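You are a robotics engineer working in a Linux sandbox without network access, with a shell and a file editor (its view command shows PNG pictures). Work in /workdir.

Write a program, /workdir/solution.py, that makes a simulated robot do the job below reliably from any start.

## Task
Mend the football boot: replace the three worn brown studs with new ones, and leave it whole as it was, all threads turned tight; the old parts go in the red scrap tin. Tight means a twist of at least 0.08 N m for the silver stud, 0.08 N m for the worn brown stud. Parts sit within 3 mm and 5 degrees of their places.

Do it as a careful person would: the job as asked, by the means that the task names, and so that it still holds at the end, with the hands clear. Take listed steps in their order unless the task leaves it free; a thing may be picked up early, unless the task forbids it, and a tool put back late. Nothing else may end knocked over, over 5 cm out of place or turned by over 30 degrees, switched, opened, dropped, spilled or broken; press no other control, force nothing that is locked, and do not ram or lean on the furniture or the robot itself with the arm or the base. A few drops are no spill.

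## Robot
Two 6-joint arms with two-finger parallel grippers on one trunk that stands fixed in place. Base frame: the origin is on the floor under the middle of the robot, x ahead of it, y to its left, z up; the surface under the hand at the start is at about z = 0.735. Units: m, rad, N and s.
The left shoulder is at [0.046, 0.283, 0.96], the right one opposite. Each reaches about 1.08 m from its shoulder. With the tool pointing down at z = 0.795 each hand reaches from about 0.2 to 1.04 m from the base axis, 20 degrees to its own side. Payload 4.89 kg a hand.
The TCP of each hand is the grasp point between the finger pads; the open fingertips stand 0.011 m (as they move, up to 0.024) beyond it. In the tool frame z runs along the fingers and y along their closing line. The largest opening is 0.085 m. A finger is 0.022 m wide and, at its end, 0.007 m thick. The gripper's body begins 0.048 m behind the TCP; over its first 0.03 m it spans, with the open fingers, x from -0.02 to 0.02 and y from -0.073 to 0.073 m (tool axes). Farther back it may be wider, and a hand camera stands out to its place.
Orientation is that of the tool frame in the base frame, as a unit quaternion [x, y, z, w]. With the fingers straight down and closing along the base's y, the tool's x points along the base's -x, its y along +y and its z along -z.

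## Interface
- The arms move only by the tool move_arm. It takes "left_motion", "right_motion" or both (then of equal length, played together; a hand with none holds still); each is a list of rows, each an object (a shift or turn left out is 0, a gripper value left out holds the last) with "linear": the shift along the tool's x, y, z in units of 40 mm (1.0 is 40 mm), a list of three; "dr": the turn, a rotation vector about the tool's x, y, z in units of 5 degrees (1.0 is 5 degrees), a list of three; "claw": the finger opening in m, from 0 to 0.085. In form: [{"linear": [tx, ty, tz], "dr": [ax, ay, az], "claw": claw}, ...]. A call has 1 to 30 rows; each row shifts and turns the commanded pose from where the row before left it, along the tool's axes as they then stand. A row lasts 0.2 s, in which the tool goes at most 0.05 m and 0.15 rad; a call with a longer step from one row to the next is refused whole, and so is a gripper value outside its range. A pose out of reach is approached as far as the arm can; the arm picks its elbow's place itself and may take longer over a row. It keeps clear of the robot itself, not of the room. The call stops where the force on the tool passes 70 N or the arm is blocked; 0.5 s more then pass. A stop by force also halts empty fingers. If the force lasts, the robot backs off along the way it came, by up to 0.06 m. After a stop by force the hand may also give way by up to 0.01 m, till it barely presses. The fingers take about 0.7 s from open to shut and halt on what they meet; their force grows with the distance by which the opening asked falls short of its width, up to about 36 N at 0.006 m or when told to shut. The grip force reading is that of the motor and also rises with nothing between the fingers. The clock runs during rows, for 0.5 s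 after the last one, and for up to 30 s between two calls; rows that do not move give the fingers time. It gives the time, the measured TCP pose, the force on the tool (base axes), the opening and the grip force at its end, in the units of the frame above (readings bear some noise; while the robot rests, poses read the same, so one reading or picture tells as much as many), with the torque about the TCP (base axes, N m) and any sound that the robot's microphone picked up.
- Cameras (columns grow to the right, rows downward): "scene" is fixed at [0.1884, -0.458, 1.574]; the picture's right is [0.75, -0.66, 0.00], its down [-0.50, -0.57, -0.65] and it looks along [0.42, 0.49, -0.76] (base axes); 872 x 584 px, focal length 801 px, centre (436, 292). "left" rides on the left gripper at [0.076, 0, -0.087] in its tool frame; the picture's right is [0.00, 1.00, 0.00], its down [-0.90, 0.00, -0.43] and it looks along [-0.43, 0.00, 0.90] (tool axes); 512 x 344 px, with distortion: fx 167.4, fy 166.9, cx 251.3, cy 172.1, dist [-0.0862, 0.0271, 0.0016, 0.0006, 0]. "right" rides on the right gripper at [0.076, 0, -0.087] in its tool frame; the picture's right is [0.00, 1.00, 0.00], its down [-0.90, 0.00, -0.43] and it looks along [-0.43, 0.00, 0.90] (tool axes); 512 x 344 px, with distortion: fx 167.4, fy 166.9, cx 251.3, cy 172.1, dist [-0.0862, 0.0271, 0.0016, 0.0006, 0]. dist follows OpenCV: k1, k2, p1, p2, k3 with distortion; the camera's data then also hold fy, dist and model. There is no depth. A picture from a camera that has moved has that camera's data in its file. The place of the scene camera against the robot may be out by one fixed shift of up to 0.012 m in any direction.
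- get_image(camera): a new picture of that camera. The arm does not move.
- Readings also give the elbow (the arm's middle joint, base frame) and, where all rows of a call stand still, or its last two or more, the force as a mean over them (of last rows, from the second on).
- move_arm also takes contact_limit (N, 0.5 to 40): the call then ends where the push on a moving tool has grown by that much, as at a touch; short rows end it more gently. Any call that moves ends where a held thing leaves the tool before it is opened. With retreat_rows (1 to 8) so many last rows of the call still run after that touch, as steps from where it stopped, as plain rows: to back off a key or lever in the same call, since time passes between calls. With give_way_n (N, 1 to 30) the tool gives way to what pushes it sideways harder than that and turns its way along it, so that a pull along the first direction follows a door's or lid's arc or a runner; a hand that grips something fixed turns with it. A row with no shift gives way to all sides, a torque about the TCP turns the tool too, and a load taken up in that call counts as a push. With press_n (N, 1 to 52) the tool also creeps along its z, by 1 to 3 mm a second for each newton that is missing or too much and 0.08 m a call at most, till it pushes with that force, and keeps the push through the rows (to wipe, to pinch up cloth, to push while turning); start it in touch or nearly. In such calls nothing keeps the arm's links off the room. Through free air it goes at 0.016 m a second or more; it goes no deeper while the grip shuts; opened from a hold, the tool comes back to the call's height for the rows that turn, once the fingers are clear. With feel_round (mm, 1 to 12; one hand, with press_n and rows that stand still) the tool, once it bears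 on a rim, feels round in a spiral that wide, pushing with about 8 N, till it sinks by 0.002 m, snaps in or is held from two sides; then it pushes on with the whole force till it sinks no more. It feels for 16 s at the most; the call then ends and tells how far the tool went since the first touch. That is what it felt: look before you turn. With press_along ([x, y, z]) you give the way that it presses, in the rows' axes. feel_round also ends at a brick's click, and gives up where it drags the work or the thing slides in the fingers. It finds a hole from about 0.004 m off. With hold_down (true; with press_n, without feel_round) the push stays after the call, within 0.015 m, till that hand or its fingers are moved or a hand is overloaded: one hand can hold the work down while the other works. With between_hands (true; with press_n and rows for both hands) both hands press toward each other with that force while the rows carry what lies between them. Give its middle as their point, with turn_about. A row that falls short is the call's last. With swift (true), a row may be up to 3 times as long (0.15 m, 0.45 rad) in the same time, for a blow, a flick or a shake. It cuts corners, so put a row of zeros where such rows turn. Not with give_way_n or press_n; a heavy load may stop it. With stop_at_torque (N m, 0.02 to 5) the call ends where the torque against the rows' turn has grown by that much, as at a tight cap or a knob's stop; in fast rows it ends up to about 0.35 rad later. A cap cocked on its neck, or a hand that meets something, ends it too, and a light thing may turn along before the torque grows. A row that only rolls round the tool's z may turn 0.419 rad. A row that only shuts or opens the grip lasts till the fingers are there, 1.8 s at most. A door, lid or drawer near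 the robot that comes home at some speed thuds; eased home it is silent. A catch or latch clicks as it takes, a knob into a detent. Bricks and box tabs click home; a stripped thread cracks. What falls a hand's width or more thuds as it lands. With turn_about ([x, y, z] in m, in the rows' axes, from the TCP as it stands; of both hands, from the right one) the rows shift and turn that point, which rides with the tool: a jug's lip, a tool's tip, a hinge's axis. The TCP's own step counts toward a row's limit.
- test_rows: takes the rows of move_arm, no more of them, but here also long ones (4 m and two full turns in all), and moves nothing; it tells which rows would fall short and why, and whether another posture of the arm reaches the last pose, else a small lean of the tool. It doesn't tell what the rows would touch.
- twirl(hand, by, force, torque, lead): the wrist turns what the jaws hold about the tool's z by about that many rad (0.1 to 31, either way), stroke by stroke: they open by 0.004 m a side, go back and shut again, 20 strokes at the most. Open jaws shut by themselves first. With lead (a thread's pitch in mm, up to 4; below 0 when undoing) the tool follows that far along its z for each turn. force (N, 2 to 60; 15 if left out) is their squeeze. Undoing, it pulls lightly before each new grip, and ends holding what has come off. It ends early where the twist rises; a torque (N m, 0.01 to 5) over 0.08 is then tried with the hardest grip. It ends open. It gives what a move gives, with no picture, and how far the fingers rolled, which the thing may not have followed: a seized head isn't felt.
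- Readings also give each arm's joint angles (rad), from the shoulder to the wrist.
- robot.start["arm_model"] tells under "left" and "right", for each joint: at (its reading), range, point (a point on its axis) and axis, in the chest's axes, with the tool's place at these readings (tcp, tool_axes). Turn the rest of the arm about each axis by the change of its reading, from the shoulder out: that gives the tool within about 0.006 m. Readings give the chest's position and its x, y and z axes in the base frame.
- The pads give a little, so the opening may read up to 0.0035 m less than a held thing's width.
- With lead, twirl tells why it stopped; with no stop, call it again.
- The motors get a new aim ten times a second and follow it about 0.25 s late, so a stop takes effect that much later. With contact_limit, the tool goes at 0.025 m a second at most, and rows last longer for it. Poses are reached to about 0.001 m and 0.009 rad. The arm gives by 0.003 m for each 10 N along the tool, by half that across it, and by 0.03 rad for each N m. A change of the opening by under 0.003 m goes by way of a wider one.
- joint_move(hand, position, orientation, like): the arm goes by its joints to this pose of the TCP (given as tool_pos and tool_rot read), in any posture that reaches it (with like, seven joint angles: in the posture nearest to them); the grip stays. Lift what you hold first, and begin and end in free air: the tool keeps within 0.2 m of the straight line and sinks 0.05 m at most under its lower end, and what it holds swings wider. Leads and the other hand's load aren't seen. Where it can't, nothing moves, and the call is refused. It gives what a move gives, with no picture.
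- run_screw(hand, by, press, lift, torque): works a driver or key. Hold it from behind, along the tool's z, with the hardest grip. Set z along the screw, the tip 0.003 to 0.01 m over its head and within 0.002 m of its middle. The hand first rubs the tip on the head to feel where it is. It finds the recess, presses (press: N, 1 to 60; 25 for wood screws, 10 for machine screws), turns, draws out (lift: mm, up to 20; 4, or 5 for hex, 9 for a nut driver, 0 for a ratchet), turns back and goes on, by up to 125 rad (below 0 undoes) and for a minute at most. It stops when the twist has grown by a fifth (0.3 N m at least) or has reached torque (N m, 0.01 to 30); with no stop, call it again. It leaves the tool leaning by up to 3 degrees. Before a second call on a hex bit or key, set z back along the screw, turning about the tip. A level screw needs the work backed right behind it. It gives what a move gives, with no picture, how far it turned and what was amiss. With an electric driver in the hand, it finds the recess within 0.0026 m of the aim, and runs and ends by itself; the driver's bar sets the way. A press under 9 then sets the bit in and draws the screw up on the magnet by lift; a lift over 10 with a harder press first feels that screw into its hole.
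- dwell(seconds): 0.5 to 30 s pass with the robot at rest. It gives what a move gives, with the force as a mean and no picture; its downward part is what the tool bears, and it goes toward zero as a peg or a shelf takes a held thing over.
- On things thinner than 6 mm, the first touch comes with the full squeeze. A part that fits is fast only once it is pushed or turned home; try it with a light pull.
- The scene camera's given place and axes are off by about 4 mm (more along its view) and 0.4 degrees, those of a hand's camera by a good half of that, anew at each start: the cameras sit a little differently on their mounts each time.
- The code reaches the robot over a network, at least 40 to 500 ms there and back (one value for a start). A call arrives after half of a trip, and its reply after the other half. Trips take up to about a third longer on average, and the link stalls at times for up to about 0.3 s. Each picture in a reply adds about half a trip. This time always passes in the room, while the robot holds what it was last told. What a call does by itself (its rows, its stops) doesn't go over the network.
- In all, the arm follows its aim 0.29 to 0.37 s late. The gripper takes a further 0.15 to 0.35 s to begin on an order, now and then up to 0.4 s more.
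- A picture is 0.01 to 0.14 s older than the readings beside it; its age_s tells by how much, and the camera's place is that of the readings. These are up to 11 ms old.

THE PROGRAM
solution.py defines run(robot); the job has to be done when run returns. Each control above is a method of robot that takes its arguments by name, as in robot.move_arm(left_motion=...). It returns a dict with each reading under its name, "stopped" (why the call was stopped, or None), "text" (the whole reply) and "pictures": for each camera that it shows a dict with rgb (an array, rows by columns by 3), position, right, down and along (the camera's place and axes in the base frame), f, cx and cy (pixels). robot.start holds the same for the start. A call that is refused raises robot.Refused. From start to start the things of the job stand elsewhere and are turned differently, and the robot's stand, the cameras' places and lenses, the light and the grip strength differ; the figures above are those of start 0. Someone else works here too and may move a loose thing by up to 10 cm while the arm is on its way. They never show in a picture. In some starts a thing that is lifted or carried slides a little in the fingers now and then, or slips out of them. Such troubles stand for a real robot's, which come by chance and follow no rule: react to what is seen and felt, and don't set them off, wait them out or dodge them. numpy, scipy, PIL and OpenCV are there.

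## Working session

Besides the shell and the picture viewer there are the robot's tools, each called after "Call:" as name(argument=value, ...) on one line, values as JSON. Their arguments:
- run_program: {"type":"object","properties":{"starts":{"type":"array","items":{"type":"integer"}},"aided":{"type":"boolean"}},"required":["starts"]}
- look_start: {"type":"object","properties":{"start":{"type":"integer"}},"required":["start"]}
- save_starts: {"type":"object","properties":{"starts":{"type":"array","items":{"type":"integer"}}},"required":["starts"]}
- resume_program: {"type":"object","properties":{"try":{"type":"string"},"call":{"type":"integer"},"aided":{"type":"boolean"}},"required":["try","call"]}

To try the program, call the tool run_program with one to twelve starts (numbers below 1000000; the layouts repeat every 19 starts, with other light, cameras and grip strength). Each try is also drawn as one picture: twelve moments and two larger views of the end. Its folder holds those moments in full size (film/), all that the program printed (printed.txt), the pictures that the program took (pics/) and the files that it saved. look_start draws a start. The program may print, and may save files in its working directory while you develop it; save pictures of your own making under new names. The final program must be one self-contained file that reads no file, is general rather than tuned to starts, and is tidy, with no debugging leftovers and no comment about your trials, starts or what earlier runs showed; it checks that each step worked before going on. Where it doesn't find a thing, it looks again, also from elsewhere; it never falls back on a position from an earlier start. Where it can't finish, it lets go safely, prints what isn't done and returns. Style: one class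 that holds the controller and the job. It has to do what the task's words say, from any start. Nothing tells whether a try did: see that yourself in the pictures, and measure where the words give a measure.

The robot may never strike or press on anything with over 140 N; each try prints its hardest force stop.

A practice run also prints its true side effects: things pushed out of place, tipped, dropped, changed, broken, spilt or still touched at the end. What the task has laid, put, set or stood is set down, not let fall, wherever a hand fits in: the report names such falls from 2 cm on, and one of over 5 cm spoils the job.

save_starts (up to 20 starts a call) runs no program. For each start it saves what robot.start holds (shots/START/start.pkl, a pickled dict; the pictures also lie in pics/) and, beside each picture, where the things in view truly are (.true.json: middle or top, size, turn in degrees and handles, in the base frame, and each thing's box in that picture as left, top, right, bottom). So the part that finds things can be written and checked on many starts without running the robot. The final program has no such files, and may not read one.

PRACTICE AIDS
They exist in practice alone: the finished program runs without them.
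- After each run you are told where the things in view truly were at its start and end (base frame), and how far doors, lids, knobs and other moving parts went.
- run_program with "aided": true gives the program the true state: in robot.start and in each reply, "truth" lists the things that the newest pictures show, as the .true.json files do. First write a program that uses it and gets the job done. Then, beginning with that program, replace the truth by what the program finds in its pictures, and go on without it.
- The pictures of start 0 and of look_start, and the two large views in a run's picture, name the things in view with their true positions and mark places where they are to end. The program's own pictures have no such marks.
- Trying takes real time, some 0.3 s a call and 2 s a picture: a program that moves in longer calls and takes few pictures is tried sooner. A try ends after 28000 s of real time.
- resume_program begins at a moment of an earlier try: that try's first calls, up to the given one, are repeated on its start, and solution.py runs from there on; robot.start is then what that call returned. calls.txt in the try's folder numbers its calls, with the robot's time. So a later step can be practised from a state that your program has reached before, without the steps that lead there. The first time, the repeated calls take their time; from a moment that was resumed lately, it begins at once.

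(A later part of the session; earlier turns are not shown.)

```bash
cd /workdir/dev; wc -l parts/*; cat parts/00_head.py parts/10_class.py
```

```text
  173 parts/00_head.py
  168 parts/10_class.py
  176 parts/20_see.py
  139 parts/30_room.py
   83 parts/40_studs.py
   68 parts/50_job.py
    3 parts/90_run.py
  810 total
"""Mends the football boot: the worn brown studs go into the scrap tin, new ones are screwed in."""
from types import SimpleNamespace as Record

import cv2
import numpy as np
from scipy import ndimage, optimize
from scipy.spatial.transform import Rotation

MM = 0.001
DEG = np.pi / 180
UP = np.array([0.0, 0.0, 1.0])
TABLE = 0.735

# The boot on its last, in mm along it (towards the toe) and across it.
SOLE_HEIGHT = 109.3 * MM
OUTLINE = np.array([(-133, -1, 1), (-128, -20, 20), (-118, -29, 30), (-100, -35, 36), (-80, -36, 37),
                    (-35, -37, 35), (0, -43, 40), (20, -45, 45), (50, -47, 49), (70, -44, 49),
                    (90, -37, 45), (110, -24, 36), (124, -7, 23), (130, 7, 9)]) * MM
SOCKETS = np.array([(-98, 21, 0), (-98, -21, 0), (24, 29, 0), (24, -29, 0),
                    (80, 28, 0), (80, -22, 0)]) * MM
WAIST = np.array([-35, 0, 0]) * MM
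BOSS = 3 * MM
PLATE_AT = np.array([-70, 0, 0]) * MM
PLATES = np.array([(112, 96, 9), (24, 134, 9)]) * MM
TIN = np.array([80, 110, 28]) * MM
TIN_WALL = 4 * MM
HOLDER = np.array([44, 140, 20]) * MM
LEVELS = np.arange(0, 281, 20) * MM

# A stud, measured along its axis from the end of its shank.
SHANK = 5.4 * MM
HEX_MIDDLE = 9.2 * MM
HEX_TOP = 13 * MM
LENGTH = {"silver": 22.4 * MM, "brown": 15.5 * MM}
FLATS = 16 * MM
PITCH = 0.8 * MM / (2 * np.pi)
LEANING = 44 * DEG
RESTING = {"silver": np.array([0, 44, 90, 108, 180]) * DEG, "brown": np.array([0, 44, 90, 180]) * DEG}

FINGERTIP = 23.5 * MM
GRIP_HEIGHT = 30.3 * MM
OPEN = 27 * MM
TIGHT = 0.15


def rot(vector):
    return Rotation.from_rotvec(vector).as_matrix()


def spin(angle):
    """Turns about z, one for each angle."""
    return rot(np.multiply.outer(angle, UP))


def tool_axes(yaw, pitch=0.0):
    """Fingers down and the camera's side facing yaw; pitch lifts that side."""
    return spin(yaw) @ np.diag([1.0, -1.0, -1.0]) @ rot(np.multiply.outer(pitch, (0.0, 1.0, 0.0)))


def unit(vector):
    return vector / np.linalg.norm(vector, axis=-1, keepdims=True)


def wrap(angle, period=2 * np.pi):
    return (angle + period / 2) % period - period / 2


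def combos(*ranges):
    """All combinations of the given values, one to a row."""
    return np.stack(np.meshgrid(*ranges, indexing="ij"), -1).reshape(-1, len(ranges))


def ramp(value, low, high):
    return np.clip((value - low) / (high - low), 0, 1)


def ring(radius, height, count):
    angle = np.arange(count) * 2 * np.pi / count
    return np.column_stack([radius * np.cos(angle), radius * np.sin(angle), np.full(count, height)])


def box(size):
    return combos((-0.5, 0.5), (-0.5, 0.5), (0, 1)) * size


def placed(thing, points):
    """Takes points from a thing's own frame to the base frame."""
    return thing.at + np.asarray(points) @ spin(thing.yaw).T


def within(thing, points):
    """Takes points from the base frame to a thing's own."""
    return (points - thing.at) @ spin(thing.yaw)


def block(at, yaw, size, shape="box"):
    return Record(at=np.array(at, float), yaw=yaw, size=np.array(size, float), shape=shape)


def off_sole(local):
    """How far points in the boot's frame lie outside the sole's outline; negative within."""
    along, right, left = OUTLINE.T
    u, v = local[..., 0], local[..., 1]
    return np.maximum.reduce([np.interp(u, along, right) - v, v - np.interp(u, along, left),
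                              along[0] - u, u - along[-1]])


def distance(solid, points):
    """How far points lie outside an upright solid; negative within."""
    local = within(solid, points)
    x, y = np.abs(local[..., 0]) - solid.size[0] / 2, np.abs(local[..., 1]) - solid.size[1] / 2
    if solid.shape == "boot":
        side = off_sole(local) - 2 * MM
    elif solid.shape == "round":
        side = np.hypot(local[..., 0], local[..., 1]) - solid.size[0] / 2
    elif solid.shape == "around":
        side = -np.maximum(x, y) - TIN_WALL
    else:
        side = np.where((x > 0) & (y > 0), np.hypot(x, y), np.maximum(x, y))
    over = local[..., 2] - solid.size[2]
    return np.where((side > 0) & (over > 0), np.hypot(side, over), np.maximum(side, over))


SH=[(-0.9,-0.2,0.1),(0.02,0.15,1.0),0.3,3.0,1.1,0.22]
def stud_faces(kind):
    """Corners, faces and normals of a stud's shank, hexagon and cone, about the hexagon's middle."""
    top = 4.9 * MM if kind == "silver" else 6 * MM
    pieces = []
    for (r0, z0), (r1, z1), count in (((2.5 * MM, 0), (2.5 * MM, SHANK), 12),
                                      ((9.2 * MM, SHANK), (9.2 * MM, HEX_TOP), 6),
                                      ((7.2 * MM, HEX_TOP), (top, LENGTH[kind]), 18)):
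        corners = np.vstack([ring(r0, z0 - HEX_MIDDLE, count), ring(r1, z1 - HEX_MIDDLE, count)])
        low = np.arange(count)
        sides = np.column_stack([np.roll(low, 1), low, low + count, np.roll(low, 1) + count])
        edges = np.diff(corners[sides], axis=1)
        normals = np.vstack([-UP, UP, unit(np.cross(edges[:, 0], edges[:, 1]))])
        pieces.append((corners, [low, low + count, *sides], normals))
    return pieces


def stud_corners(kind):
    return np.vstack([corners for corners, _, _ in stud_faces(kind)])


def pad_reach(gap):
    """How far the fingertips stand beyond the TCP."""
    return np.interp(gap, (0.016, 0.03, 0.05, 0.085), (FINGERTIP, 0.0231, 0.021, 0.011))


def gripper_parts(gap):
    """The fingers, the body and the camera as convex clouds of points in the tool frame."""
    g, tip = gap / 2 / MM, pad_reach(gap) / MM
    # Two cross-sections of each part: z, x from, x to, y from, y to.
    halves = [((tip, -11, 11, g, g + 7), (tip - 7, -11, 11, g, g + 7)),
              ((tip - 7, -11, 11, g, g + 14), (tip - 40, -11, 11, g, g + 14)),
              ((tip - 40, -13, 13, g, g + 16), (tip - 48, -14, 14, g, g + 33)),
              ((tip - 48, -14, 14, g, g + 33), (tip - 63, -20, 20, g, g + 37)),
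              ((tip - 63, -20, 20, 0, g + 37), (-75, -20, 20, 0, 63 + g / 4)),
              ((-75, -20, 20, 0, 63 + g / 4), (-106, -31, 31, 0, 45)),
              ((-106, -38, 38, 0, 38), (-190, -42, 42, 0, 42)),
              ((-87, -55, -31, 0, 17), (-125, -55, -31, 0, 17)),
              ((-87, 85, 88, 0, 12), (-97, 65, 93, 0, 12)),
              ((-97, 65, 93, 0, 12), (-111, 68, 99, 0, 12)),
              ((-111, 68, 99, 0, 12), (-125, 37, 80, 0, 12))]
    mix = combos(np.linspace(0, 1, 4), np.linspace(0, 1, 4), np.linspace(0, 1, 3))
    parts = []
    for near, far in np.array(halves):
        z, x0, x1, y0, y1 = (near + mix[:, :1] * (far - near)).T
        cloud = np.column_stack([x0 + mix[:, 1] * (x1 - x0), y0 + mix[:, 2] * (y1 - y0), z]) * MM
        parts += [cloud, cloud * (1, -1, 1)]
    return parts


class Cobbler:
    def __init__(self, robot):
        self.robot = robot
        self.state = dict(robot.start)
        self.arms = {hand: self.measure_arm(hand) for hand in ("left", "right")}
        self.hand = self.arm = self.aim = None
        self.mount = np.zeros(6)
        self.table_tint = {}
        self.table = TABLE
        self.boot = self.tin = self.holder = self.floor_plan = None
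        self.sockets, self.loose, self.in_tin = [], [], []
        self.held = None

    # ---- The arm

    def measure_arm(self, hand):
        """Reads the lengths of an arm's links from its model."""
        model = self.state["arm_model"][hand]
        chest, axes = np.array(self.state["chest position"]), np.array(self.state["chest axes"])
        point, axis = chest + model["point"] @ axes, model["axis"] @ axes
        tcp, tool = chest + model["tcp"] @ axes, (model["tool_axes"] @ axes).T
        length = (tcp - point[5]) @ tool[:, 2]
        wrist = tcp - length * tool[:, 2]
        upper, fore, link = (np.linalg.norm(np.cross(a - b, axis[1])) for a, b in
                             ((point[1], point[3]), (point[3], point[4]), (point[5], wrist)))
        arm = Record(base=point[0], offset=(wrist - point[0]) @ axis[1], reach=upper + fore,
                     link=link, length=length, sense=np.sign(axis[6] @ tool[:, 2]), zero=0.0,
                     limit=model["range"][6][1] - 0.06)
        arm.zero = arm.sense * model["at"][6] - self.posture(tcp, tool, arm).roll
        return arm

    def posture(self, position, axes, arm=None):
        """The reach to spare, the wrist's roll and the places of the wrist joints at tool poses."""
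        arm = arm or self.arm
        wrist = position - arm.length * axes[..., 2]
        x, y, _ = np.moveaxis(wrist - arm.base, -1, 0)
        radius = np.sqrt(np.maximum(x * x + y * y - arm.offset ** 2, 1e-6))
        heading = np.arctan2(y, x) - np.arctan2(arm.offset, radius)
        side = np.stack([-np.sin(heading), np.cos(heading), 0 * heading], -1)
        link = unit(np.cross(axes[..., 2], side))
        knee = wrist - arm.link * link
        forearm = knee - arm.offset * side
        roll = np.arctan2((link * axes[..., 1]).sum(-1), -(link * axes[..., 0]).sum(-1))
        return Record(spare=arm.reach - np.linalg.norm(forearm - arm.base, axis=-1),
                      roll=wrap(arm.zero + roll), joints=np.stack([wrist, knee, forearm], -2))

    def feasible(self, position, axes):
        posture = self.posture(position, axes)
        return (posture.spare > 3 * MM) & (np.abs(posture.roll) < self.arm.limit)

    def rolled(self, position, roll):
        """Axes with the fingers straight down and the wrist at the given roll."""
        return tool_axes(0) @ spin(roll - self.posture(position, tool_axes(0)).roll)

    def leaned(self, position, axes):
        """Leans the tool back towards the shoulder as far as it takes to reach a position."""
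        hinge = unit(np.cross(position - self.arm.base, UP))
        for _ in range(25):
            if self.posture(position, axes).spare > 5 * MM:
                break
            axes = rot(2 * DEG * hinge) @ axes
        return axes

    def use(self, hand):
        self.hand, self.arm = hand, self.arms[hand]
        self.aim = self.pose()

    def reading(self, name):
        return np.array(self.state[f"{self.hand}_{name}"])

    def pose(self, hand=None):
        hand = hand or self.hand
        return (np.array(self.state[hand + "_tool_pos"]),
                Rotation.from_quat(self.state[hand + "_tool_rot"]).as_matrix())

    def path(self, start, goal, step=45 * MM):
        """Poses from one to another, rolling the way that the wrist's range allows."""
        swing = np.cross(start[1][:, 2], goal[1][:, 2])
        sine = np.linalg.norm(swing)
        swing *= np.arctan2(sine, start[1][:, 2] @ goal[1][:, 2]) / max(sine, 1e-9)
        twist = Rotation.from_matrix((rot(swing) @ start[1]).T @ goal[1]).as_rotvec()[2]
        allowed = self.posture(*goal).roll - self.posture(*start).roll
        twist = allowed + wrap(twist - allowed)
        shift = goal[0] - start[0]
        count = int(max(np.linalg.norm(shift) / step, np.hypot(np.linalg.norm(swing), twist) / 0.14)) + 1
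        return [(start[0] + shift * part, rot(swing * part) @ start[1] @ spin(twist * part))
                for part in np.arange(1, count + 1) / count]

    def follow(self, poses, claw=None, **options):
        """Runs through poses. Returns why the arm stopped early, if it did."""
        for first in range(0, len(poses), 30):
            start, rows = self.aim, []
            for position, axes in poses[first:first + 30]:
                turn = Rotation.from_matrix(self.aim[1].T @ axes).as_rotvec()
                rows.append({"linear": ((position - self.aim[0]) @ self.aim[1] / 0.04).tolist(),
                             "dr": (turn / (5 * DEG)).tolist()})
                self.aim = position, axes
            if claw is not None:
                rows[0]["claw"] = claw
            try:
                self.state.update(self.robot.move_arm(**{self.hand + "_motion": rows}, **options))
            except self.robot.Refused as reason:
                self.aim = start
                raise RuntimeError(f"a move was refused: {reason}") from reason
            stopped, reached = self.state["stopped"], self.pose()
            way = self.aim[0] - start[0]
            if stopped and "row's line" in stopped and way.any():
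                self.aim = start[0] + way * ((reached[0] - start[0]) @ way) / (way @ way), reached[1]
            elif stopped or np.linalg.norm(reached[0] - self.aim[0]) > 5 * MM:
                self.aim = reached
            if self.held and self.reading("finger_gap") < 0.6 * FLATS:
                self.held = None
                raise RuntimeError("the stud slipped out of the fingers")
            if stopped:
                return stopped
        return None

    def move(self, position, axes=None, step=45 * MM, **options):
        goal = position, self.aim[1] if axes is None else axes
        return self.follow(self.path(self.aim, goal, step), **options)

    def shift(self, rise, step=45 * MM, **options):
        return self.move(self.aim[0] + UP * rise, step=step, **options)

    def trim(self, position):
        """Takes out what is left of the arm's error in the level plane."""
        for _ in range(2):
            error = (position - self.pose()[0]) * (1, 1, 0)
            if np.linalg.norm(error) > 0.5 * MM:
                self.move(self.aim[0] + error)

    def roll(self, angle, rise=0.0, step=0.41, **options):
        """Turns about the tool's axis; positive tightens a thread."""
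        position, axes = self.aim
        count = int(abs(angle) / step) + 1
        return self.follow([(position - axes[:, 2] * rise * part, axes @ spin(angle * part))
                            for part in np.arange(1, count + 1) / count], **options)

    def grip(self, gap):
        self.follow([self.aim], claw=gap)
        return self.reading("finger_gap")

    def steady_force(self):
        self.state.update(self.robot.dwell(seconds=0.5))
        return self.reading("mean force")

    def travel(self, position, axes, claw=None):
        """Goes to a pose: straight if the way is clear, else up, across and down."""
        gap = max(claw or 0.0, self.reading("finger_gap"))
        goal = position, axes
        route = self.path(self.aim, goal, 10 * MM)
        if self.feasible(*map(np.array, zip(*route))).all() and self.room(route, gap).min() > 12 * MM:
            legs = [goal]
        else:
            for height in self.table + np.arange(180, 340, 30) * MM:
                ends = [np.append(place[:2], max(place[2], height)) for place in (self.aim[0], position)]
                legs = [(ends[0], self.leaned(ends[0], self.aim[1])), (ends[1], self.leaned(ends[1], axes))]
                if self.room(self.path(*legs, 10 * MM), gap).min() > 12 * MM:
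                    break
            if legs[0][0][2] > self.aim[0][2] + MM:
                self.move(*legs[0])
            legs = legs[1:] + [goal] * int(legs[1][0][2] > position[2])
        stopped = self.move(*legs[0], claw=claw)
        if not stopped and len(legs) > 1:
            stopped = self.move(*legs[1], step=15 * MM, contact_limit=6)
        if stopped or np.linalg.norm(self.pose()[0] - position) > 5 * MM:
            raise RuntimeError(f"the hand did not get where it was sent: {stopped}")
```

```bash
cd /workdir/dev; cat parts/20_see.py parts/30_room.py
```

```text
    # ---- Pictures

    def develop(self, camera, picture):
        """Prepares a picture: its colours against the table's, and what the fingers hide."""
        light = np.log(cv2.GaussianBlur(picture["rgb"].astype(np.float32), (0, 0), 0.6) + 6)
        view = Record(camera=camera, origin=np.array(picture["position"], float),
                      axes=np.column_stack([picture[key] for key in ("right", "down", "along")]),
                      focal=np.array([picture["f"], picture.get("fy", picture["f"])]),
                      centre=np.array([picture["cx"], picture["cy"]]),
                      dist=picture.get("dist", np.zeros(5)))
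        shown = np.ones(light.shape[:2], np.uint8)
        if camera != "scene":
            position, axes = self.pose(camera)
            for part in gripper_parts(self.state[camera + "_finger_gap"])[:12]:
                pixels = self.project(view, position + part @ axes.T).clip(-2000, 2000)
                cv2.fillConvexPoly(shown, cv2.convexHull(pixels.astype(np.int32)), 0)
            shown = cv2.erode(shown, np.ones((15, 15), np.uint8))
        view.layers = np.dstack([light[..., 0] - light[..., 1], light[..., 2] - light[..., 1],
                                 light.mean(2), shown]).astype(np.float32)
        if camera not in self.table_tint:
            bright = view.layers[(shown > 0) & (view.layers[..., 2] > 4)][:, :2]
            greenish = bright[bright[:, 0] < np.percentile(bright[:, 0], 20)]
            tint = np.median(greenish, 0)
            for _ in range(5):
                tint = np.median(bright[np.abs(bright - tint).max(1) < 0.06], 0)
            self.table_tint[camera] = tint
        view.layers[..., :2] -= self.table_tint[camera]
        return view

    def eye(self, view):
        """The camera's true place and axes."""
        if view.camera != self.hand:
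            return view.origin, view.axes
        return view.origin + view.axes @ self.mount[:3], view.axes @ rot(self.mount[3:])

    def project(self, view, points):
        origin, axes = self.eye(view)
        local = (points - origin) @ axes
        depth = np.maximum(local[..., 2], 1e-4)
        x, y = (local[..., 0] / depth).clip(-9, 9), (local[..., 1] / depth).clip(-9, 9)
        k1, k2, p1, p2, k3 = view.dist
        r = np.minimum(x * x + y * y, 5)
        gain = 1 + r * (k1 + r * (k2 + r * k3))
        bent = np.stack([x * gain + 2 * p1 * x * y + p2 * (r + 2 * x * x),
                         y * gain + 2 * p2 * x * y + p1 * (r + 2 * y * y)], -1)
        return view.centre + view.focal * bent

    def overhead(self, view, middle, span, step):
        """The picture laid flat on the level plane through middle; rows run along x."""
        ticks = np.arange(-span, span + step / 2, step)
        points = middle + combos(ticks, ticks, [0]).reshape(len(ticks), len(ticks), 3)
        pixels = self.project(view, points).astype(np.float32)
        layers = cv2.remap(view.layers, pixels[..., 0], pixels[..., 1], cv2.INTER_LINEAR)
        return Record(red=layers[..., 0], blue=layers[..., 1], light=layers[..., 2],
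                      shown=layers[..., 3] > 0.99, points=points, step=step, eye=self.eye(view)[0])

    @staticmethod
    def colour(sheet, name):
        """How surely each point has the named colour, from 0 to 1."""
        red, blue, lit = sheet.red, sheet.blue, ramp(sheet.light, 2.9, 3.3) * sheet.shown
        if name == "table":
            return lit * ramp(np.hypot(red, 0.7 * blue), 0.13, 0.07)
        if name == "yellow":
            return lit * ramp(blue + 0.6 * red, -0.08, -0.24) * ramp(red, 0.04, 0.1)
        if name == "red":
            return lit * ramp(red, 0.5, 0.7)
        warm = lit * ramp(blue, 0, -0.05) * ramp(red, 0.75, 0.6)
        if name == "wood":
            return warm * ramp(red, 0.1, 0.2) * ramp(blue + 0.6 * red, -0.1, -0.02)
        return warm * ramp(red, 0.21, 0.3)

    @staticmethod
    def cast(sheet, points):
        """The rows and columns of a sheet in which points appear."""
        corner, rays = sheet.points[0, 0], points - sheet.eye
        scale = (corner[2] - sheet.eye[2]) / np.minimum(rays[..., 2:], -0.01)
        return (sheet.eye[:2] + rays[..., :2] * scale - corner[:2]) / sheet.step

    def paint(self, sheet, image, points, value):
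        """Fills the silhouette of a convex body."""
        cells = np.rint(16 * self.cast(sheet, points)[:, ::-1]).astype(np.int32)
        cv2.fillConvexPoly(image, cv2.convexHull(np.ascontiguousarray(cells)), value, shift=4)

    def covered(self, sheets, evidence, bodies):
        """The evidence that lies within the silhouettes of each convex body, as an area."""
        ways = ring(1, 0, 24)[:, :2]
        along = ((np.arange(6) + 0.5) / 6)[:, None]
        total = 0
        for sheet, votes in zip(sheets, evidence):
            shadow = self.cast(sheet, bodies)
            hull = np.take_along_axis(shadow, (shadow @ ways.T).argmax(1)[..., None], 1)
            edge = np.roll(hull, -1, 1) - hull
            spots = hull[:, :, None] + along * edge[:, :, None]
            running = np.pad(np.cumsum(votes, 0) - votes / 2, ((0, 0), (1, 1)))
            sums = ndimage.map_coordinates(running, [spots[..., 0], spots[..., 1] + 1], order=1,
                                           mode="nearest")
            total = total + (sums.mean(2) * edge[..., 1]).sum(1) * sheet.step ** 2
        return total

    def fit(self, sheets, evidence, body, seeds, stride):
        """Lays a convex body where it covers most evidence. Seeds are rows of x, y, z and yaw."""
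        def best(poses):
            scores = np.concatenate([
                self.covered(sheets, evidence,
                             batch[:, None, :3] + body @ spin(batch[:, 3]).transpose(0, 2, 1))
                for batch in np.array_split(poses, len(poses) // 1000 + 1)])
            return poses[scores.argmax()], scores.max()

        pose, score = best(seeds)
        moves = combos((0, -1, 1), (0, -1, 1), [0], np.array([0, -1, 1]) / np.abs(body).max())
        while stride > 0.1 * MM:
            better, gain = best(pose + moves * stride)
            if gain > score + 1e-9:
                pose, score = better, gain
            else:
                stride /= 2
        return Record(at=pose[:3], yaw=pose[3], score=score / len(sheets))

    def locate(self, views, name, body, middle, span):
        """Finds a large thing of the named colour whose foot is level with middle."""
        top = middle + UP * body[:, 2].max()
        sheets = [self.overhead(view, top, span, max(span / 200, MM)) for view in views]
        own = [self.colour(sheet, name) for sheet in sheets]
        other = [sheet.shown if name == "yellow" else self.colour(sheet, "table") for sheet in sheets]
        evidence = [mine - (1 - mine) * theirs for mine, theirs in zip(own, other)]
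        skip = round(12 * MM / sheets[0].step)
        dense = ndimage.uniform_filter(np.sum(evidence, 0), 3 * skip)[::skip, ::skip].ravel()
        spots = sheets[0].points[::skip, ::skip].reshape(-1, 3)[np.argsort(-dense)[:300]]
        seeds = [(x, y, middle[2], yaw) for x, y, _ in spots for yaw in np.arange(0, 360, 15) * DEG]
        thing = self.fit(sheets, evidence, body, np.array(seeds), 8 * MM)
        thing.match = thing.score / cv2.contourArea(cv2.convexHull(body[:, :2].astype(np.float32)))
        return thing

    def find_boot(self, views, middle, span):
        sole = np.array([(u, v, 0) for u, *edges in OUTLINE for v in edges])
        return self.locate(views, "yellow", sole, np.append(middle[:2], self.table + SOLE_HEIGHT), span)

    def calibrate(self, views):
        """Finds how the hand camera sits on its mount: all views must agree on the sole's lines."""
        local = combos(np.arange(-120, 121, 1.0), np.arange(-45, 46, 1.0), [0]) * MM
        inside = off_sole(local) < -10 * MM
        flat = np.linalg.norm(local[:, None] - SOCKETS, axis=2).min(1) > 16 * MM
        points = placed(self.boot, local[inside & flat])
        expected = np.repeat([2 * MM, 0.25 * DEG], 3)

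        def read(images):
            return np.array([ndimage.map_coordinates(image, self.project(view, points).T[::-1], order=1)
                             for view, image in zip(views, images)])

        def disagreement(scaled, images, shown):
            self.mount = scaled * expected
            values = read(images) * shown
            values /= np.sqrt((values ** 2).sum(1) / (shown.sum(1) + 1))[:, None] + 1e-6
            mean = values.sum(0) / np.maximum(shown.sum(0), 1)
            return np.append((values - mean)[shown], 3 * scaled)

        lines = [cv2.morphologyEx(view.layers[..., 2].copy(), cv2.MORPH_BLACKHAT, np.ones((7, 7)))
                 for view in views]
        for blur in (3, 1):
            images = [ndimage.gaussian_filter(image.astype(float), blur) for image in lines]
            shown = read([view.layers[..., 3] for view in views]) > 0.99
            answer = optimize.least_squares(disagreement, self.mount / expected, loss="soft_l1",
                                            f_scale=0.5, max_nfev=20, args=(images, shown))
            self.mount = answer.x * expected

    def find_brown(self, views, foot):
        """Measures a brown stud that stands near foot; match tells how much of it is there."""
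        sheets = [self.overhead(view, foot + UP * HEX_TOP, 24 * MM, 0.5 * MM) for view in views]
        evidence = [2 * self.colour(sheet, "brown") - sheet.shown for sheet in sheets]
        body = stud_corners("brown") + UP * HEX_MIDDLE
        ticks = np.arange(-6, 7, 2) * MM
        seeds = combos(foot[0] + ticks, foot[1] + ticks, [foot[2]], np.arange(0, 60, 15) * DEG)
        stud = self.fit(sheets, evidence, body, seeds, MM)
        stud.match = stud.score / FLATS ** 2
        return stud

    # ---- Room for the hand

    def solids(self, but=None):
        """All known things as upright solids."""
        sole = self.table + SOLE_HEIGHT
        foot = Record(at=self.boot.at - UP * SOLE_HEIGHT, yaw=self.boot.yaw)
        solids = [block(foot.at, foot.yaw, (0.27, 0.1, SOLE_HEIGHT), "boot")]
        solids += [block(placed(foot, PLATE_AT), foot.yaw, size) for size in PLATES]
        for socket in self.sockets:
            if socket is not but and socket.has:
                at = np.append(socket.at[:2], sole)
                solids += [block(at, 0, (19 * MM, 19 * MM, 12 * MM), "round"),
                           block(at, 0, (12 * MM, 12 * MM, LENGTH[socket.has] - 2 * MM), "round")]
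        solids += [block(np.append(stud.at[:2], stud.ground), 0, np.array([22, 22, 23]) * MM, "round")
                   for stud in self.loose if stud is not but]
        if self.holder:
            solids.append(block(self.holder.at, self.holder.yaw, HOLDER))
        if self.tin:
            solids.append(block(self.tin.at, self.tin.yaw, TIN, "around" if but is self.tin else "box"))
        return solids

    def clearance(self, points, solids):
        """Distance from the solids and from whatever else stands on the bench."""
        nearest = np.full(points.shape[:-1], 0.1)
        if self.floor_plan:
            height = points[..., 2] - self.table
            level = np.searchsorted(LEVELS, height).clip(1, len(LEVELS)) - 1
            beside = self.floor_plan.clutter[(level, *self.plan_cells(points))]
            nearest = np.minimum(nearest, np.maximum(beside, height - LEVELS[-1]))
        for solid in solids:
            low = points[..., 2] < solid.at[2] + solid.size[2] + 0.06
            nearest[low] = np.minimum(nearest[low], distance(solid, points[low]))
        return nearest

    def plan_cells(self, points):
        cells = np.rint((points[..., :2] - self.floor_plan.corner) / self.floor_plan.step).astype(int)
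        return tuple(np.moveaxis(cells.clip(0, len(self.floor_plan.bare) - 1), -1, 0))

    def room(self, poses, gap, but=None):
        """The least clearance of hand and wrist at each pose; only the pads may near the table."""
        positions, axes = map(np.array, zip(*poses))
        parts = gripper_parts(gap)
        if self.held:
            parts.insert(0, self.held.at + ring(9 * MM, 8 * MM, 6))
        cloud = np.vstack(parts)
        points = positions[:, None] + cloud @ axes.transpose(0, 2, 1)
        joints = self.posture(positions, axes).joints
        solids = self.solids(but)
        return np.minimum.reduce([self.clearance(points, solids).min(1),
                                  points[:, cloud[:, 2] < -10 * MM, 2].min(1) - self.table,
                                  self.clearance(joints, solids).min(1) - 0.06,
                                  joints[..., 2].min(1) - self.table - 0.07])

    def roomiest(self, positions, axes, cost, gap, but=None, ample=7 * MM):
        """Index and clearance of the pose with most room, less its cost; more than ample is no gain."""
        order = [i for i in np.argsort(cost) if self.feasible(positions[i], axes[i])]
        best, index, space = -np.inf, None, -np.inf
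        for batch in np.array_split(order, len(order) // 40 + 1):
            if not len(batch) or ample - cost[batch[0]] <= best:
                break
            room = self.room(zip(positions[batch], axes[batch]), gap, but)
            merit = np.minimum(room, ample) - cost[batch] + 4 * np.minimum(room - 2 * MM, 0)
            if merit.max() > best:
                best, index, space = merit.max(), batch[merit.argmax()], room[merit.argmax()]
        return index, space

    def roll_cost(self, positions, axes):
        return 0.1 * MM * np.abs(self.posture(positions, axes).roll - self.posture(*self.aim).roll)

    def unhidden(self, sheet, solids):
        """Where a sheet shows the table's level and not a solid in front of it."""
        free = sheet.shown.astype(np.uint8)
        for solid in solids:
            if solid.shape == "boot":
                body = np.array([(u, v, z) for u, *edges in OUTLINE for v in edges
                                 for z in (0.04, SOLE_HEIGHT)])
            else:
                body = box(solid.size)
            self.paint(sheet, free, placed(solid, body), 0)
        return ndimage.minimum_filter(free, 2 * round(2 * MM / sheet.step) + 1) > 0

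    def map_table(self, views):
        """Maps the bare table. Other large things are taken to rise as steeply as a propped leaflet."""
        middle = self.boot.at - UP * SOLE_HEIGHT
        sheets = [self.overhead(view, middle, 0.5, 2 * MM) for view in views]
        bare = np.max([self.colour(sheet, "table") for sheet in sheets], 0) > 0.5
        points, step, size = sheets[0].points, sheets[0].step, len(bare)
        known = np.min([distance(solid, points) for solid in self.solids()], 0) < 20 * MM
        clutter = cv2.morphologyEx((~bare & ~known).astype(np.float32), cv2.MORPH_OPEN, np.ones((15, 15)))
        hidden = sum(cv2.warpAffine(clutter, cv2.getRotationMatrix2D((size // 2,) * 2, 0, 1 / part),
                                    clutter.shape) for part in np.linspace(0.005, 1, 200)) / 200
        height = 2 * hidden * np.linalg.norm(points - middle, axis=2)
        height = np.maximum(height, ndimage.maximum_filter(height, 9) - 20 * MM)

        def away(taken):
            return step * (ndimage.distance_transform_edt(~taken) - ndimage.distance_transform_edt(taken))

        self.floor_plan = Record(corner=points[0, 0, :2], step=step,
                                 clutter=np.array([away(height > level + MM) for level in LEVELS]),
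                                 bare=away(ndimage.binary_opening(~bare, np.ones((2, 2)))))

    def viewpoints(self, target, count, but=None, aside=70 * MM):
        """Poses close to a place from which the camera sees it from different sides."""
        offsets = np.array([(45 * MM, -aside), (45 * MM, aside), (100 * MM, 0)])
        yaw, which, height, pitch = combos(np.arange(0, 360, 15) * DEG, range(3),
                                           (0.055, 0.095, 0.175), (0, 20 * DEG, -20 * DEG)).T
        axes = tool_axes(yaw, pitch)
        inside = np.column_stack([offsets[which.astype(int)], height])
        positions = target - np.einsum("nij,nj->ni", axes, inside)
        eyes = positions + axes @ np.array([0.076, 0, -0.087])
        sight = target + (eyes - target)[:, None] * np.linspace(0.12, 1, 40)[:, None]
        gap = self.reading("finger_gap") if self.held else 0.0
        good = self.feasible(positions, axes)
        view = np.minimum(self.clearance(sight, self.solids(but)).min(1), 10 * MM)
        room = np.full(len(good), -1.0)
        room[good] = self.room(zip(positions[good], axes[good]), gap)
        good &= (room > 8 * MM) & (positions[:, 2] > target[2] + 0.045)
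        rays, chosen, roll = unit(eyes - target), [], self.posture(positions, axes).roll
        merit = 200 * view - 8 * height - np.abs(pitch) - 2 * ramp(rays[:, 2], 0.85, 0.6)
        last = self.posture(*self.aim).roll
        for _ in range(count if good.any() else 0):
            apart = np.min([np.linalg.norm(rays - rays[i], axis=1) for i in chosen] or [0], 0)
            score = merit + 3 * np.minimum(apart, 0.55) - 0.1 * np.abs(roll - last)
            chosen.append(np.where(good, score, -np.inf).argmax())
            last = roll[chosen[-1]]
        return [(positions[i], axes[i]) for i in chosen]

    def snap(self, camera=None):
        camera = camera or self.hand
        self.state.update(self.robot.get_image(camera=camera))
        return self.develop(camera, self.state["pictures"][camera])

    def views_from(self, poses):
        views = []
        for position, axes in poses:
            self.travel(position, axes, None if self.held else 0.0)
            views.append(self.snap())
        return views
```

```bash
cd /workdir/dev; cat parts/40_studs.py parts/50_job.py parts/90_run.py; cat mk.sh dbg.py x1.py off.py
```

```text
    # ---- Loose studs

    @staticmethod
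    def off_tint(sheet, free):
        """The colours of a sheet against those of the surface close by."""
        size = 2 * round(18 * MM / sheet.step) + 1
        layers = []
        for layer in (sheet.red, sheet.blue):
            filled = np.where(free, layer, np.median(layer[free]) if free.any() else 0)
            usual = cv2.medianBlur((128 + 100 * filled).clip(0, 255).round().astype(np.uint8), size)
            layers.append(filled - (usual / 100 - 1.28))
        return layers

    def spot_studs(self, views):
        """Small things on the table that may be studs, the likeliest first."""
        solids, middle = self.solids(), self.boot.at + UP * (HEX_TOP - SOLE_HEIGHT)
        sums, weight = {"silver": 0, "brown": 0}, 0.3
        for view in views:
            sheet = self.overhead(view, middle, 0.45, 1.5 * MM)
            free = self.unhidden(sheet, solids)
            free &= ~ndimage.maximum_filter(self.colour(sheet, "red") > 0.3, 7)
            seen = [ndimage.uniform_filter(free.astype(float), size) for size in (9, 27)]
            trust = seen[0] ** 2 * unit(sheet.eye - sheet.points)[..., 2] ** 4
            weight = weight + trust
            red, blue = self.off_tint(sheet, free)
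            for kind, evidence in (("silver", ramp(np.minimum(red, 2 * blue), 0.02, 0.12)),
                                   ("brown", ramp(red, 0.2, 0.35) * ramp(blue, 0, -0.05))):
                inner, outer = (ndimage.uniform_filter(evidence, size) / (part + 0.05)
                                for size, part in zip((9, 27), seen))
                sums[kind] = sums[kind] + trust * (inner - 1.5 * outer)
        clear = self.floor_plan.clutter[(0, *self.plan_cells(sheet.points))] > 8 * MM
        best = np.maximum(sums["silver"], sums["brown"]) / weight * clear
        peaks = np.argwhere((best == ndimage.maximum_filter(best, 17)) & (best > 0.12))
        studs = [Record(at=sheet.points[cell], ground=self.table, score=best[cell], tries=0,
                        kind=max(sums, key=lambda kind: sums[kind][cell]))
                 for cell in map(tuple, peaks)]
        return sorted(studs, key=lambda stud: -stud.score)

    def draw_stud(self, sheet, pieces, middle, axes, mirror):
        """How a stud would stand out. A silver one does so where it does not mirror the table."""
        image = np.zeros(sheet.red.shape, np.float32)
        ray = unit(middle - sheet.eye)
        for index in (0, 1, 2) if ray @ axes[:, 2] < 0 else (2, 1, 0):
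            corners, faces, normals = pieces[index]
            cells = np.rint(16 * self.cast(sheet, middle + corners @ axes.T)[:, ::-1]).astype(np.int32)
            facing = normals @ (ray @ axes)
            shine = np.interp(ray[2] - 2 * facing * (normals @ axes[2]), SH[0], SH[1])
            shine = np.minimum(shine, 1 if index else SH[2]) if mirror else np.ones(len(faces))
            for face in np.flatnonzero(facing < 0):
                cv2.fillConvexPoly(image, cells[faces[face]], shine[face], shift=4)
        return 1 - np.exp(-SH[3] * cv2.GaussianBlur(image, (0, 0), SH[4] * MM / sheet.step))

    def measure_stud(self, views, stud, span=30 * MM):
        """Finds just where and how a stud rests near the place where it was thought to be."""
        step, solids = 0.6 * MM, self.solids(stud)
        middle = np.append(stud.at[:2], stud.ground + HEX_MIDDLE)
        pieces, corners = stud_faces(stud.kind), stud_corners(stud.kind)
        scenes = []
        for view in views:
            sheet = self.overhead(view, middle, span + 21 * MM, step)
            free = self.unhidden(sheet, solids)
            evidence = ramp(np.hypot(*self.off_tint(sheet, free)), 0.02, SH[5])
            scenes.append((self.overhead(view, middle, 21 * MM, step), free.astype(np.float32),
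                           evidence.astype(np.float32)))
        found = []
        for tilt in RESTING[stud.kind]:
            for yaw in np.arange(0, 60 if np.sin(tilt) < 0.1 else 360, 7.5) * DEG:
                axes = spin(yaw) @ rot((0, tilt, 0)) @ spin(np.pi / 2)
                centre = np.append(middle[:2], stud.ground - (corners @ axes[2]).min())
                gain = expected = 0
                for sheet, free, evidence in scenes:
                    image = self.draw_stud(sheet, pieces, centre, axes, stud.kind == "silver")
                    expected = expected + cv2.matchTemplate(free, image ** 2, cv2.TM_CCORR)
                    gain = gain + 2 * cv2.matchTemplate(evidence, image, cv2.TM_CCORR)
                gain = gain - expected
                cell = np.unravel_index(gain.argmax(), gain.shape)
                near = tuple(slice(first, first + len(image)) for first in cell)
                present = sum((evidence[near] ** 2).sum() for _, _, evidence in scenes)
                found.append(Record(at=centre + np.append(np.array(cell) * step - span, 0), tilt=tilt,
                                    yaw=yaw, gain=gain[cell], ratio=present / expected[cell],
                                    match=gain[cell] / (max(present, expected[cell]) + 20)))
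        return sorted(found, key=lambda pose: -pose.gain)

    # ---- Getting to know the bench

    def begin(self):
        """Finds the boot, chooses the hand that works on it and measures the height of the sole."""
        views = [self.develop(camera, picture) for camera, picture in self.state["pictures"].items()]
        self.boot = self.find_boot(views, np.array([0.65, 0]), 0.6)
        near, far = sorted(self.arms, key=lambda hand: np.linalg.norm(self.arms[hand].base - self.boot.at))
        self.use(far)
        rest = self.arm.base + (0.3, self.arm.offset, 0.33)
        self.move(rest, self.rolled(rest, 0))
        self.use(near)
        for _ in range(3):
            over = self.boot.at + UP * 0.19
            self.move(over, self.leaned(over, self.rolled(over, 0)), claw=0.0)
            wide = self.snap()
            self.boot = self.find_boot([wide], self.boot.at, 0.4)
            if self.boot.match > 0.4 and np.linalg.norm((self.boot.at - over)[:2]) < 0.08:
                break
        else:
            raise RuntimeError("the boot was not found")
        waist = placed(self.boot, WAIST)
        self.move(waist + UP * 0.055, self.leaned(waist + UP * 0.055, self.rolled(waist, 0)))
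        if not self.shift(-0.05, step=2 * MM, contact_limit=2):
            raise RuntimeError("the sole was not felt where it was seen")
        self.table = self.pose()[0][2] - FINGERTIP - SOLE_HEIGHT
        self.shift(0.06)
        self.boot = self.find_boot([wide], self.boot.at, 0.2)
        views = [wide] + self.circle_boot()
        self.calibrate(views)
        self.boot = self.find_boot(views, self.boot.at, 0.2)
        self.find_sockets(views)
        self.take_stock(views)

    def circle_boot(self):
        """Four views that look down past both ends of the boot on both its sides."""
        poses = []
        for roll in np.array([2.35, 0.8, -0.8, -2.35]) * (1 if self.posture(*self.aim).roll > 0 else -1):
            over = self.boot.at + UP * 0.085
            facing = self.rolled(over, roll)[:, 0] @ spin(self.boot.yaw)[:, 0]
            over = placed(self.boot, (0.05 if facing > 0 else -0.07, 0, 0.085))
            poses.append((over, self.leaned(over, self.rolled(over, roll))))
        return self.views_from(poses)

    def find_sockets(self, views):
        """Tells the brown studs from the silver ones and sets the boot's place by them."""
        feet = SOCKETS + UP * (BOSS - SHANK)
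        studs = [self.find_brown(views, foot) for foot in placed(self.boot, feet)]
        worn = np.array([stud.match > 0.35 for stud in studs])
        if worn.sum() > 1:
            seen, model = np.array([stud.at for stud in studs])[worn], feet[worn]
            spread = (seen - seen.mean(0)) @ (1, 1j, 0), (model - model.mean(0)) @ (1, -1j, 0)
            self.boot.yaw = np.angle(spread[0] @ spread[1])
            self.boot.at = seen.mean(0) - spin(self.boot.yaw) @ model.mean(0)
        self.sockets = [Record(at=foot, has="brown" if old else "silver", tight=False, tries=0,
                               yaw=stud.yaw if old else self.boot.yaw)
                        for foot, stud, old in zip(placed(self.boot, feet), studs, worn)]

    def take_stock(self, views):
        """Finds the tin, the holder, the bare table and all that may be a loose stud."""
        middle = self.boot.at - UP * SOLE_HEIGHT
        tin = self.locate(views, "red", box(TIN), middle, 0.42)
        holder = self.locate(views, "wood", box(HOLDER), middle, 0.35)
        self.tin = tin if tin.match > 0.2 else None
        self.holder = holder if holder.match > 0.25 else None
        self.loose = []
        self.map_table(views)
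        self.loose = self.spot_studs(views)


def run(robot):
    Cobbler(robot).mend()
#!/bin/bash
cd /workdir/dev; cat parts/*.py "$@" > ../solution.py; python3 -m py_compile ../solution.py


import pickle, time, sys
np.set_printoptions(precision=4, suppress=True, linewidth=200)
class Dev(Cobbler):
    n=0; truth=None; tag=''
    def follow(self,poses,claw=None,**o):
        try:
            return super().follow(poses,claw,**o)
        finally:
            s=self.state; h=self.hand; p,R=self.pose()
            f=sys._getframe(1); names=[]
            while f and len(names)<4:
                if f.f_code.co_name not in('move','shift','run','mend','<module>'): names.append(f.f_code.co_name)
                if f.f_code.co_name in ('run','mend'): break
                f=f.f_back
            self.log('%.0f'%s['time'],'<'.join(names),len(poses),p,'e',((p-poses[-1][0])*1000).round(1),'lean %.0f'%np.degrees(np.arccos(min(1,-R[2,2]))),'q %.2f'%s[h+'_joint angles'][6],'gap',s[h+'_finger_gap'],'F',s[h+'_wrist_force'],'Mz',s[h+'_moment'][2],o or '',(s['stopped'] or '')[:110])
    def log(self,*a):
        with open('log.txt','a') as f: print(*a,file=f)
    def snap(self,camera=None):
        v=super().snap(camera); s=self.state; self.n+=1
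        if s.get('truth'): self.truth=s['truth']
        pickle.dump({'pic':dict(s['pictures'][v.camera]),'r':{k:x for k,x in s.items() if k not in('pictures','text')},'mount':self.mount,'table':self.table,'tag':self.tag,
                     'world':pickle.dumps({k:getattr(self,k) for k in('boot','tin','holder','sockets','loose','table_tint')})},open('p%03d.pkl'%self.n,'wb'))
        v.n=self.n; self.log('   PIC',self.n,self.tag)
        return v
def run(robot):
    b=Dev(robot); T=list(robot.start['truth'])
    pickle.dump(dict(robot.start),open('start.pkl','wb'))
    b.begin(); T+=b.truth
    br=np.array([t['centre'] for t in T if t['name']=='worn brown stud'])
    c=np.array([br[:,0].min()+0.022,br[:,1].min()+0.08,0])
    print('table',b.table,'boot',(b.boot.at-c)[:2]*1000,wrap(b.boot.yaw)/DEG,'mount',(b.mount*1000).round(1),[s.has for s in b.sockets])
    P={tuple(t['centre']):t for t in T if t['name']=='silver stud' and t['centre'][2]<0.8}
    b.loose=[Record(at=np.array(p),ground=b.table,t=t) for p,t in P.items()]
    for s in b.loose:
        b.tag=str((s.t['centre'],s.t['yaw'],s.t['tilt']))
        t=time.time(); V=b.viewpoints(s.at,3,s); b.log('plan',time.time()-t,b.tag)
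        try: b.views_from(V)
        except RuntimeError as e: print(e)
    b.travel(b.boot.at+UP*0.1,tool_axes(np.pi))
import sys,glob,pickle,time,types
sys.path.insert(0,'/workdir/dev')
import numpy as np, cv2
np.set_printoptions(precision=2,suppress=True,linewidth=200)
def load(f): return pickle.load(open(f,'rb'))
def source():
    return ''.join(open(f).read() for f in sorted(glob.glob('/workdir/dev/parts/*.py')))
G={}; exec(compile(source(),'sol','exec'),G); globals().update({k:v for k,v in G.items() if not k.startswith('__')})
def make(start):
    return Cobbler(types.SimpleNamespace(start=start))
def view(b,f,cam='right'):
    d=load(f); b.state.update(d['r']); return b.develop(cam,d['pic'])
```

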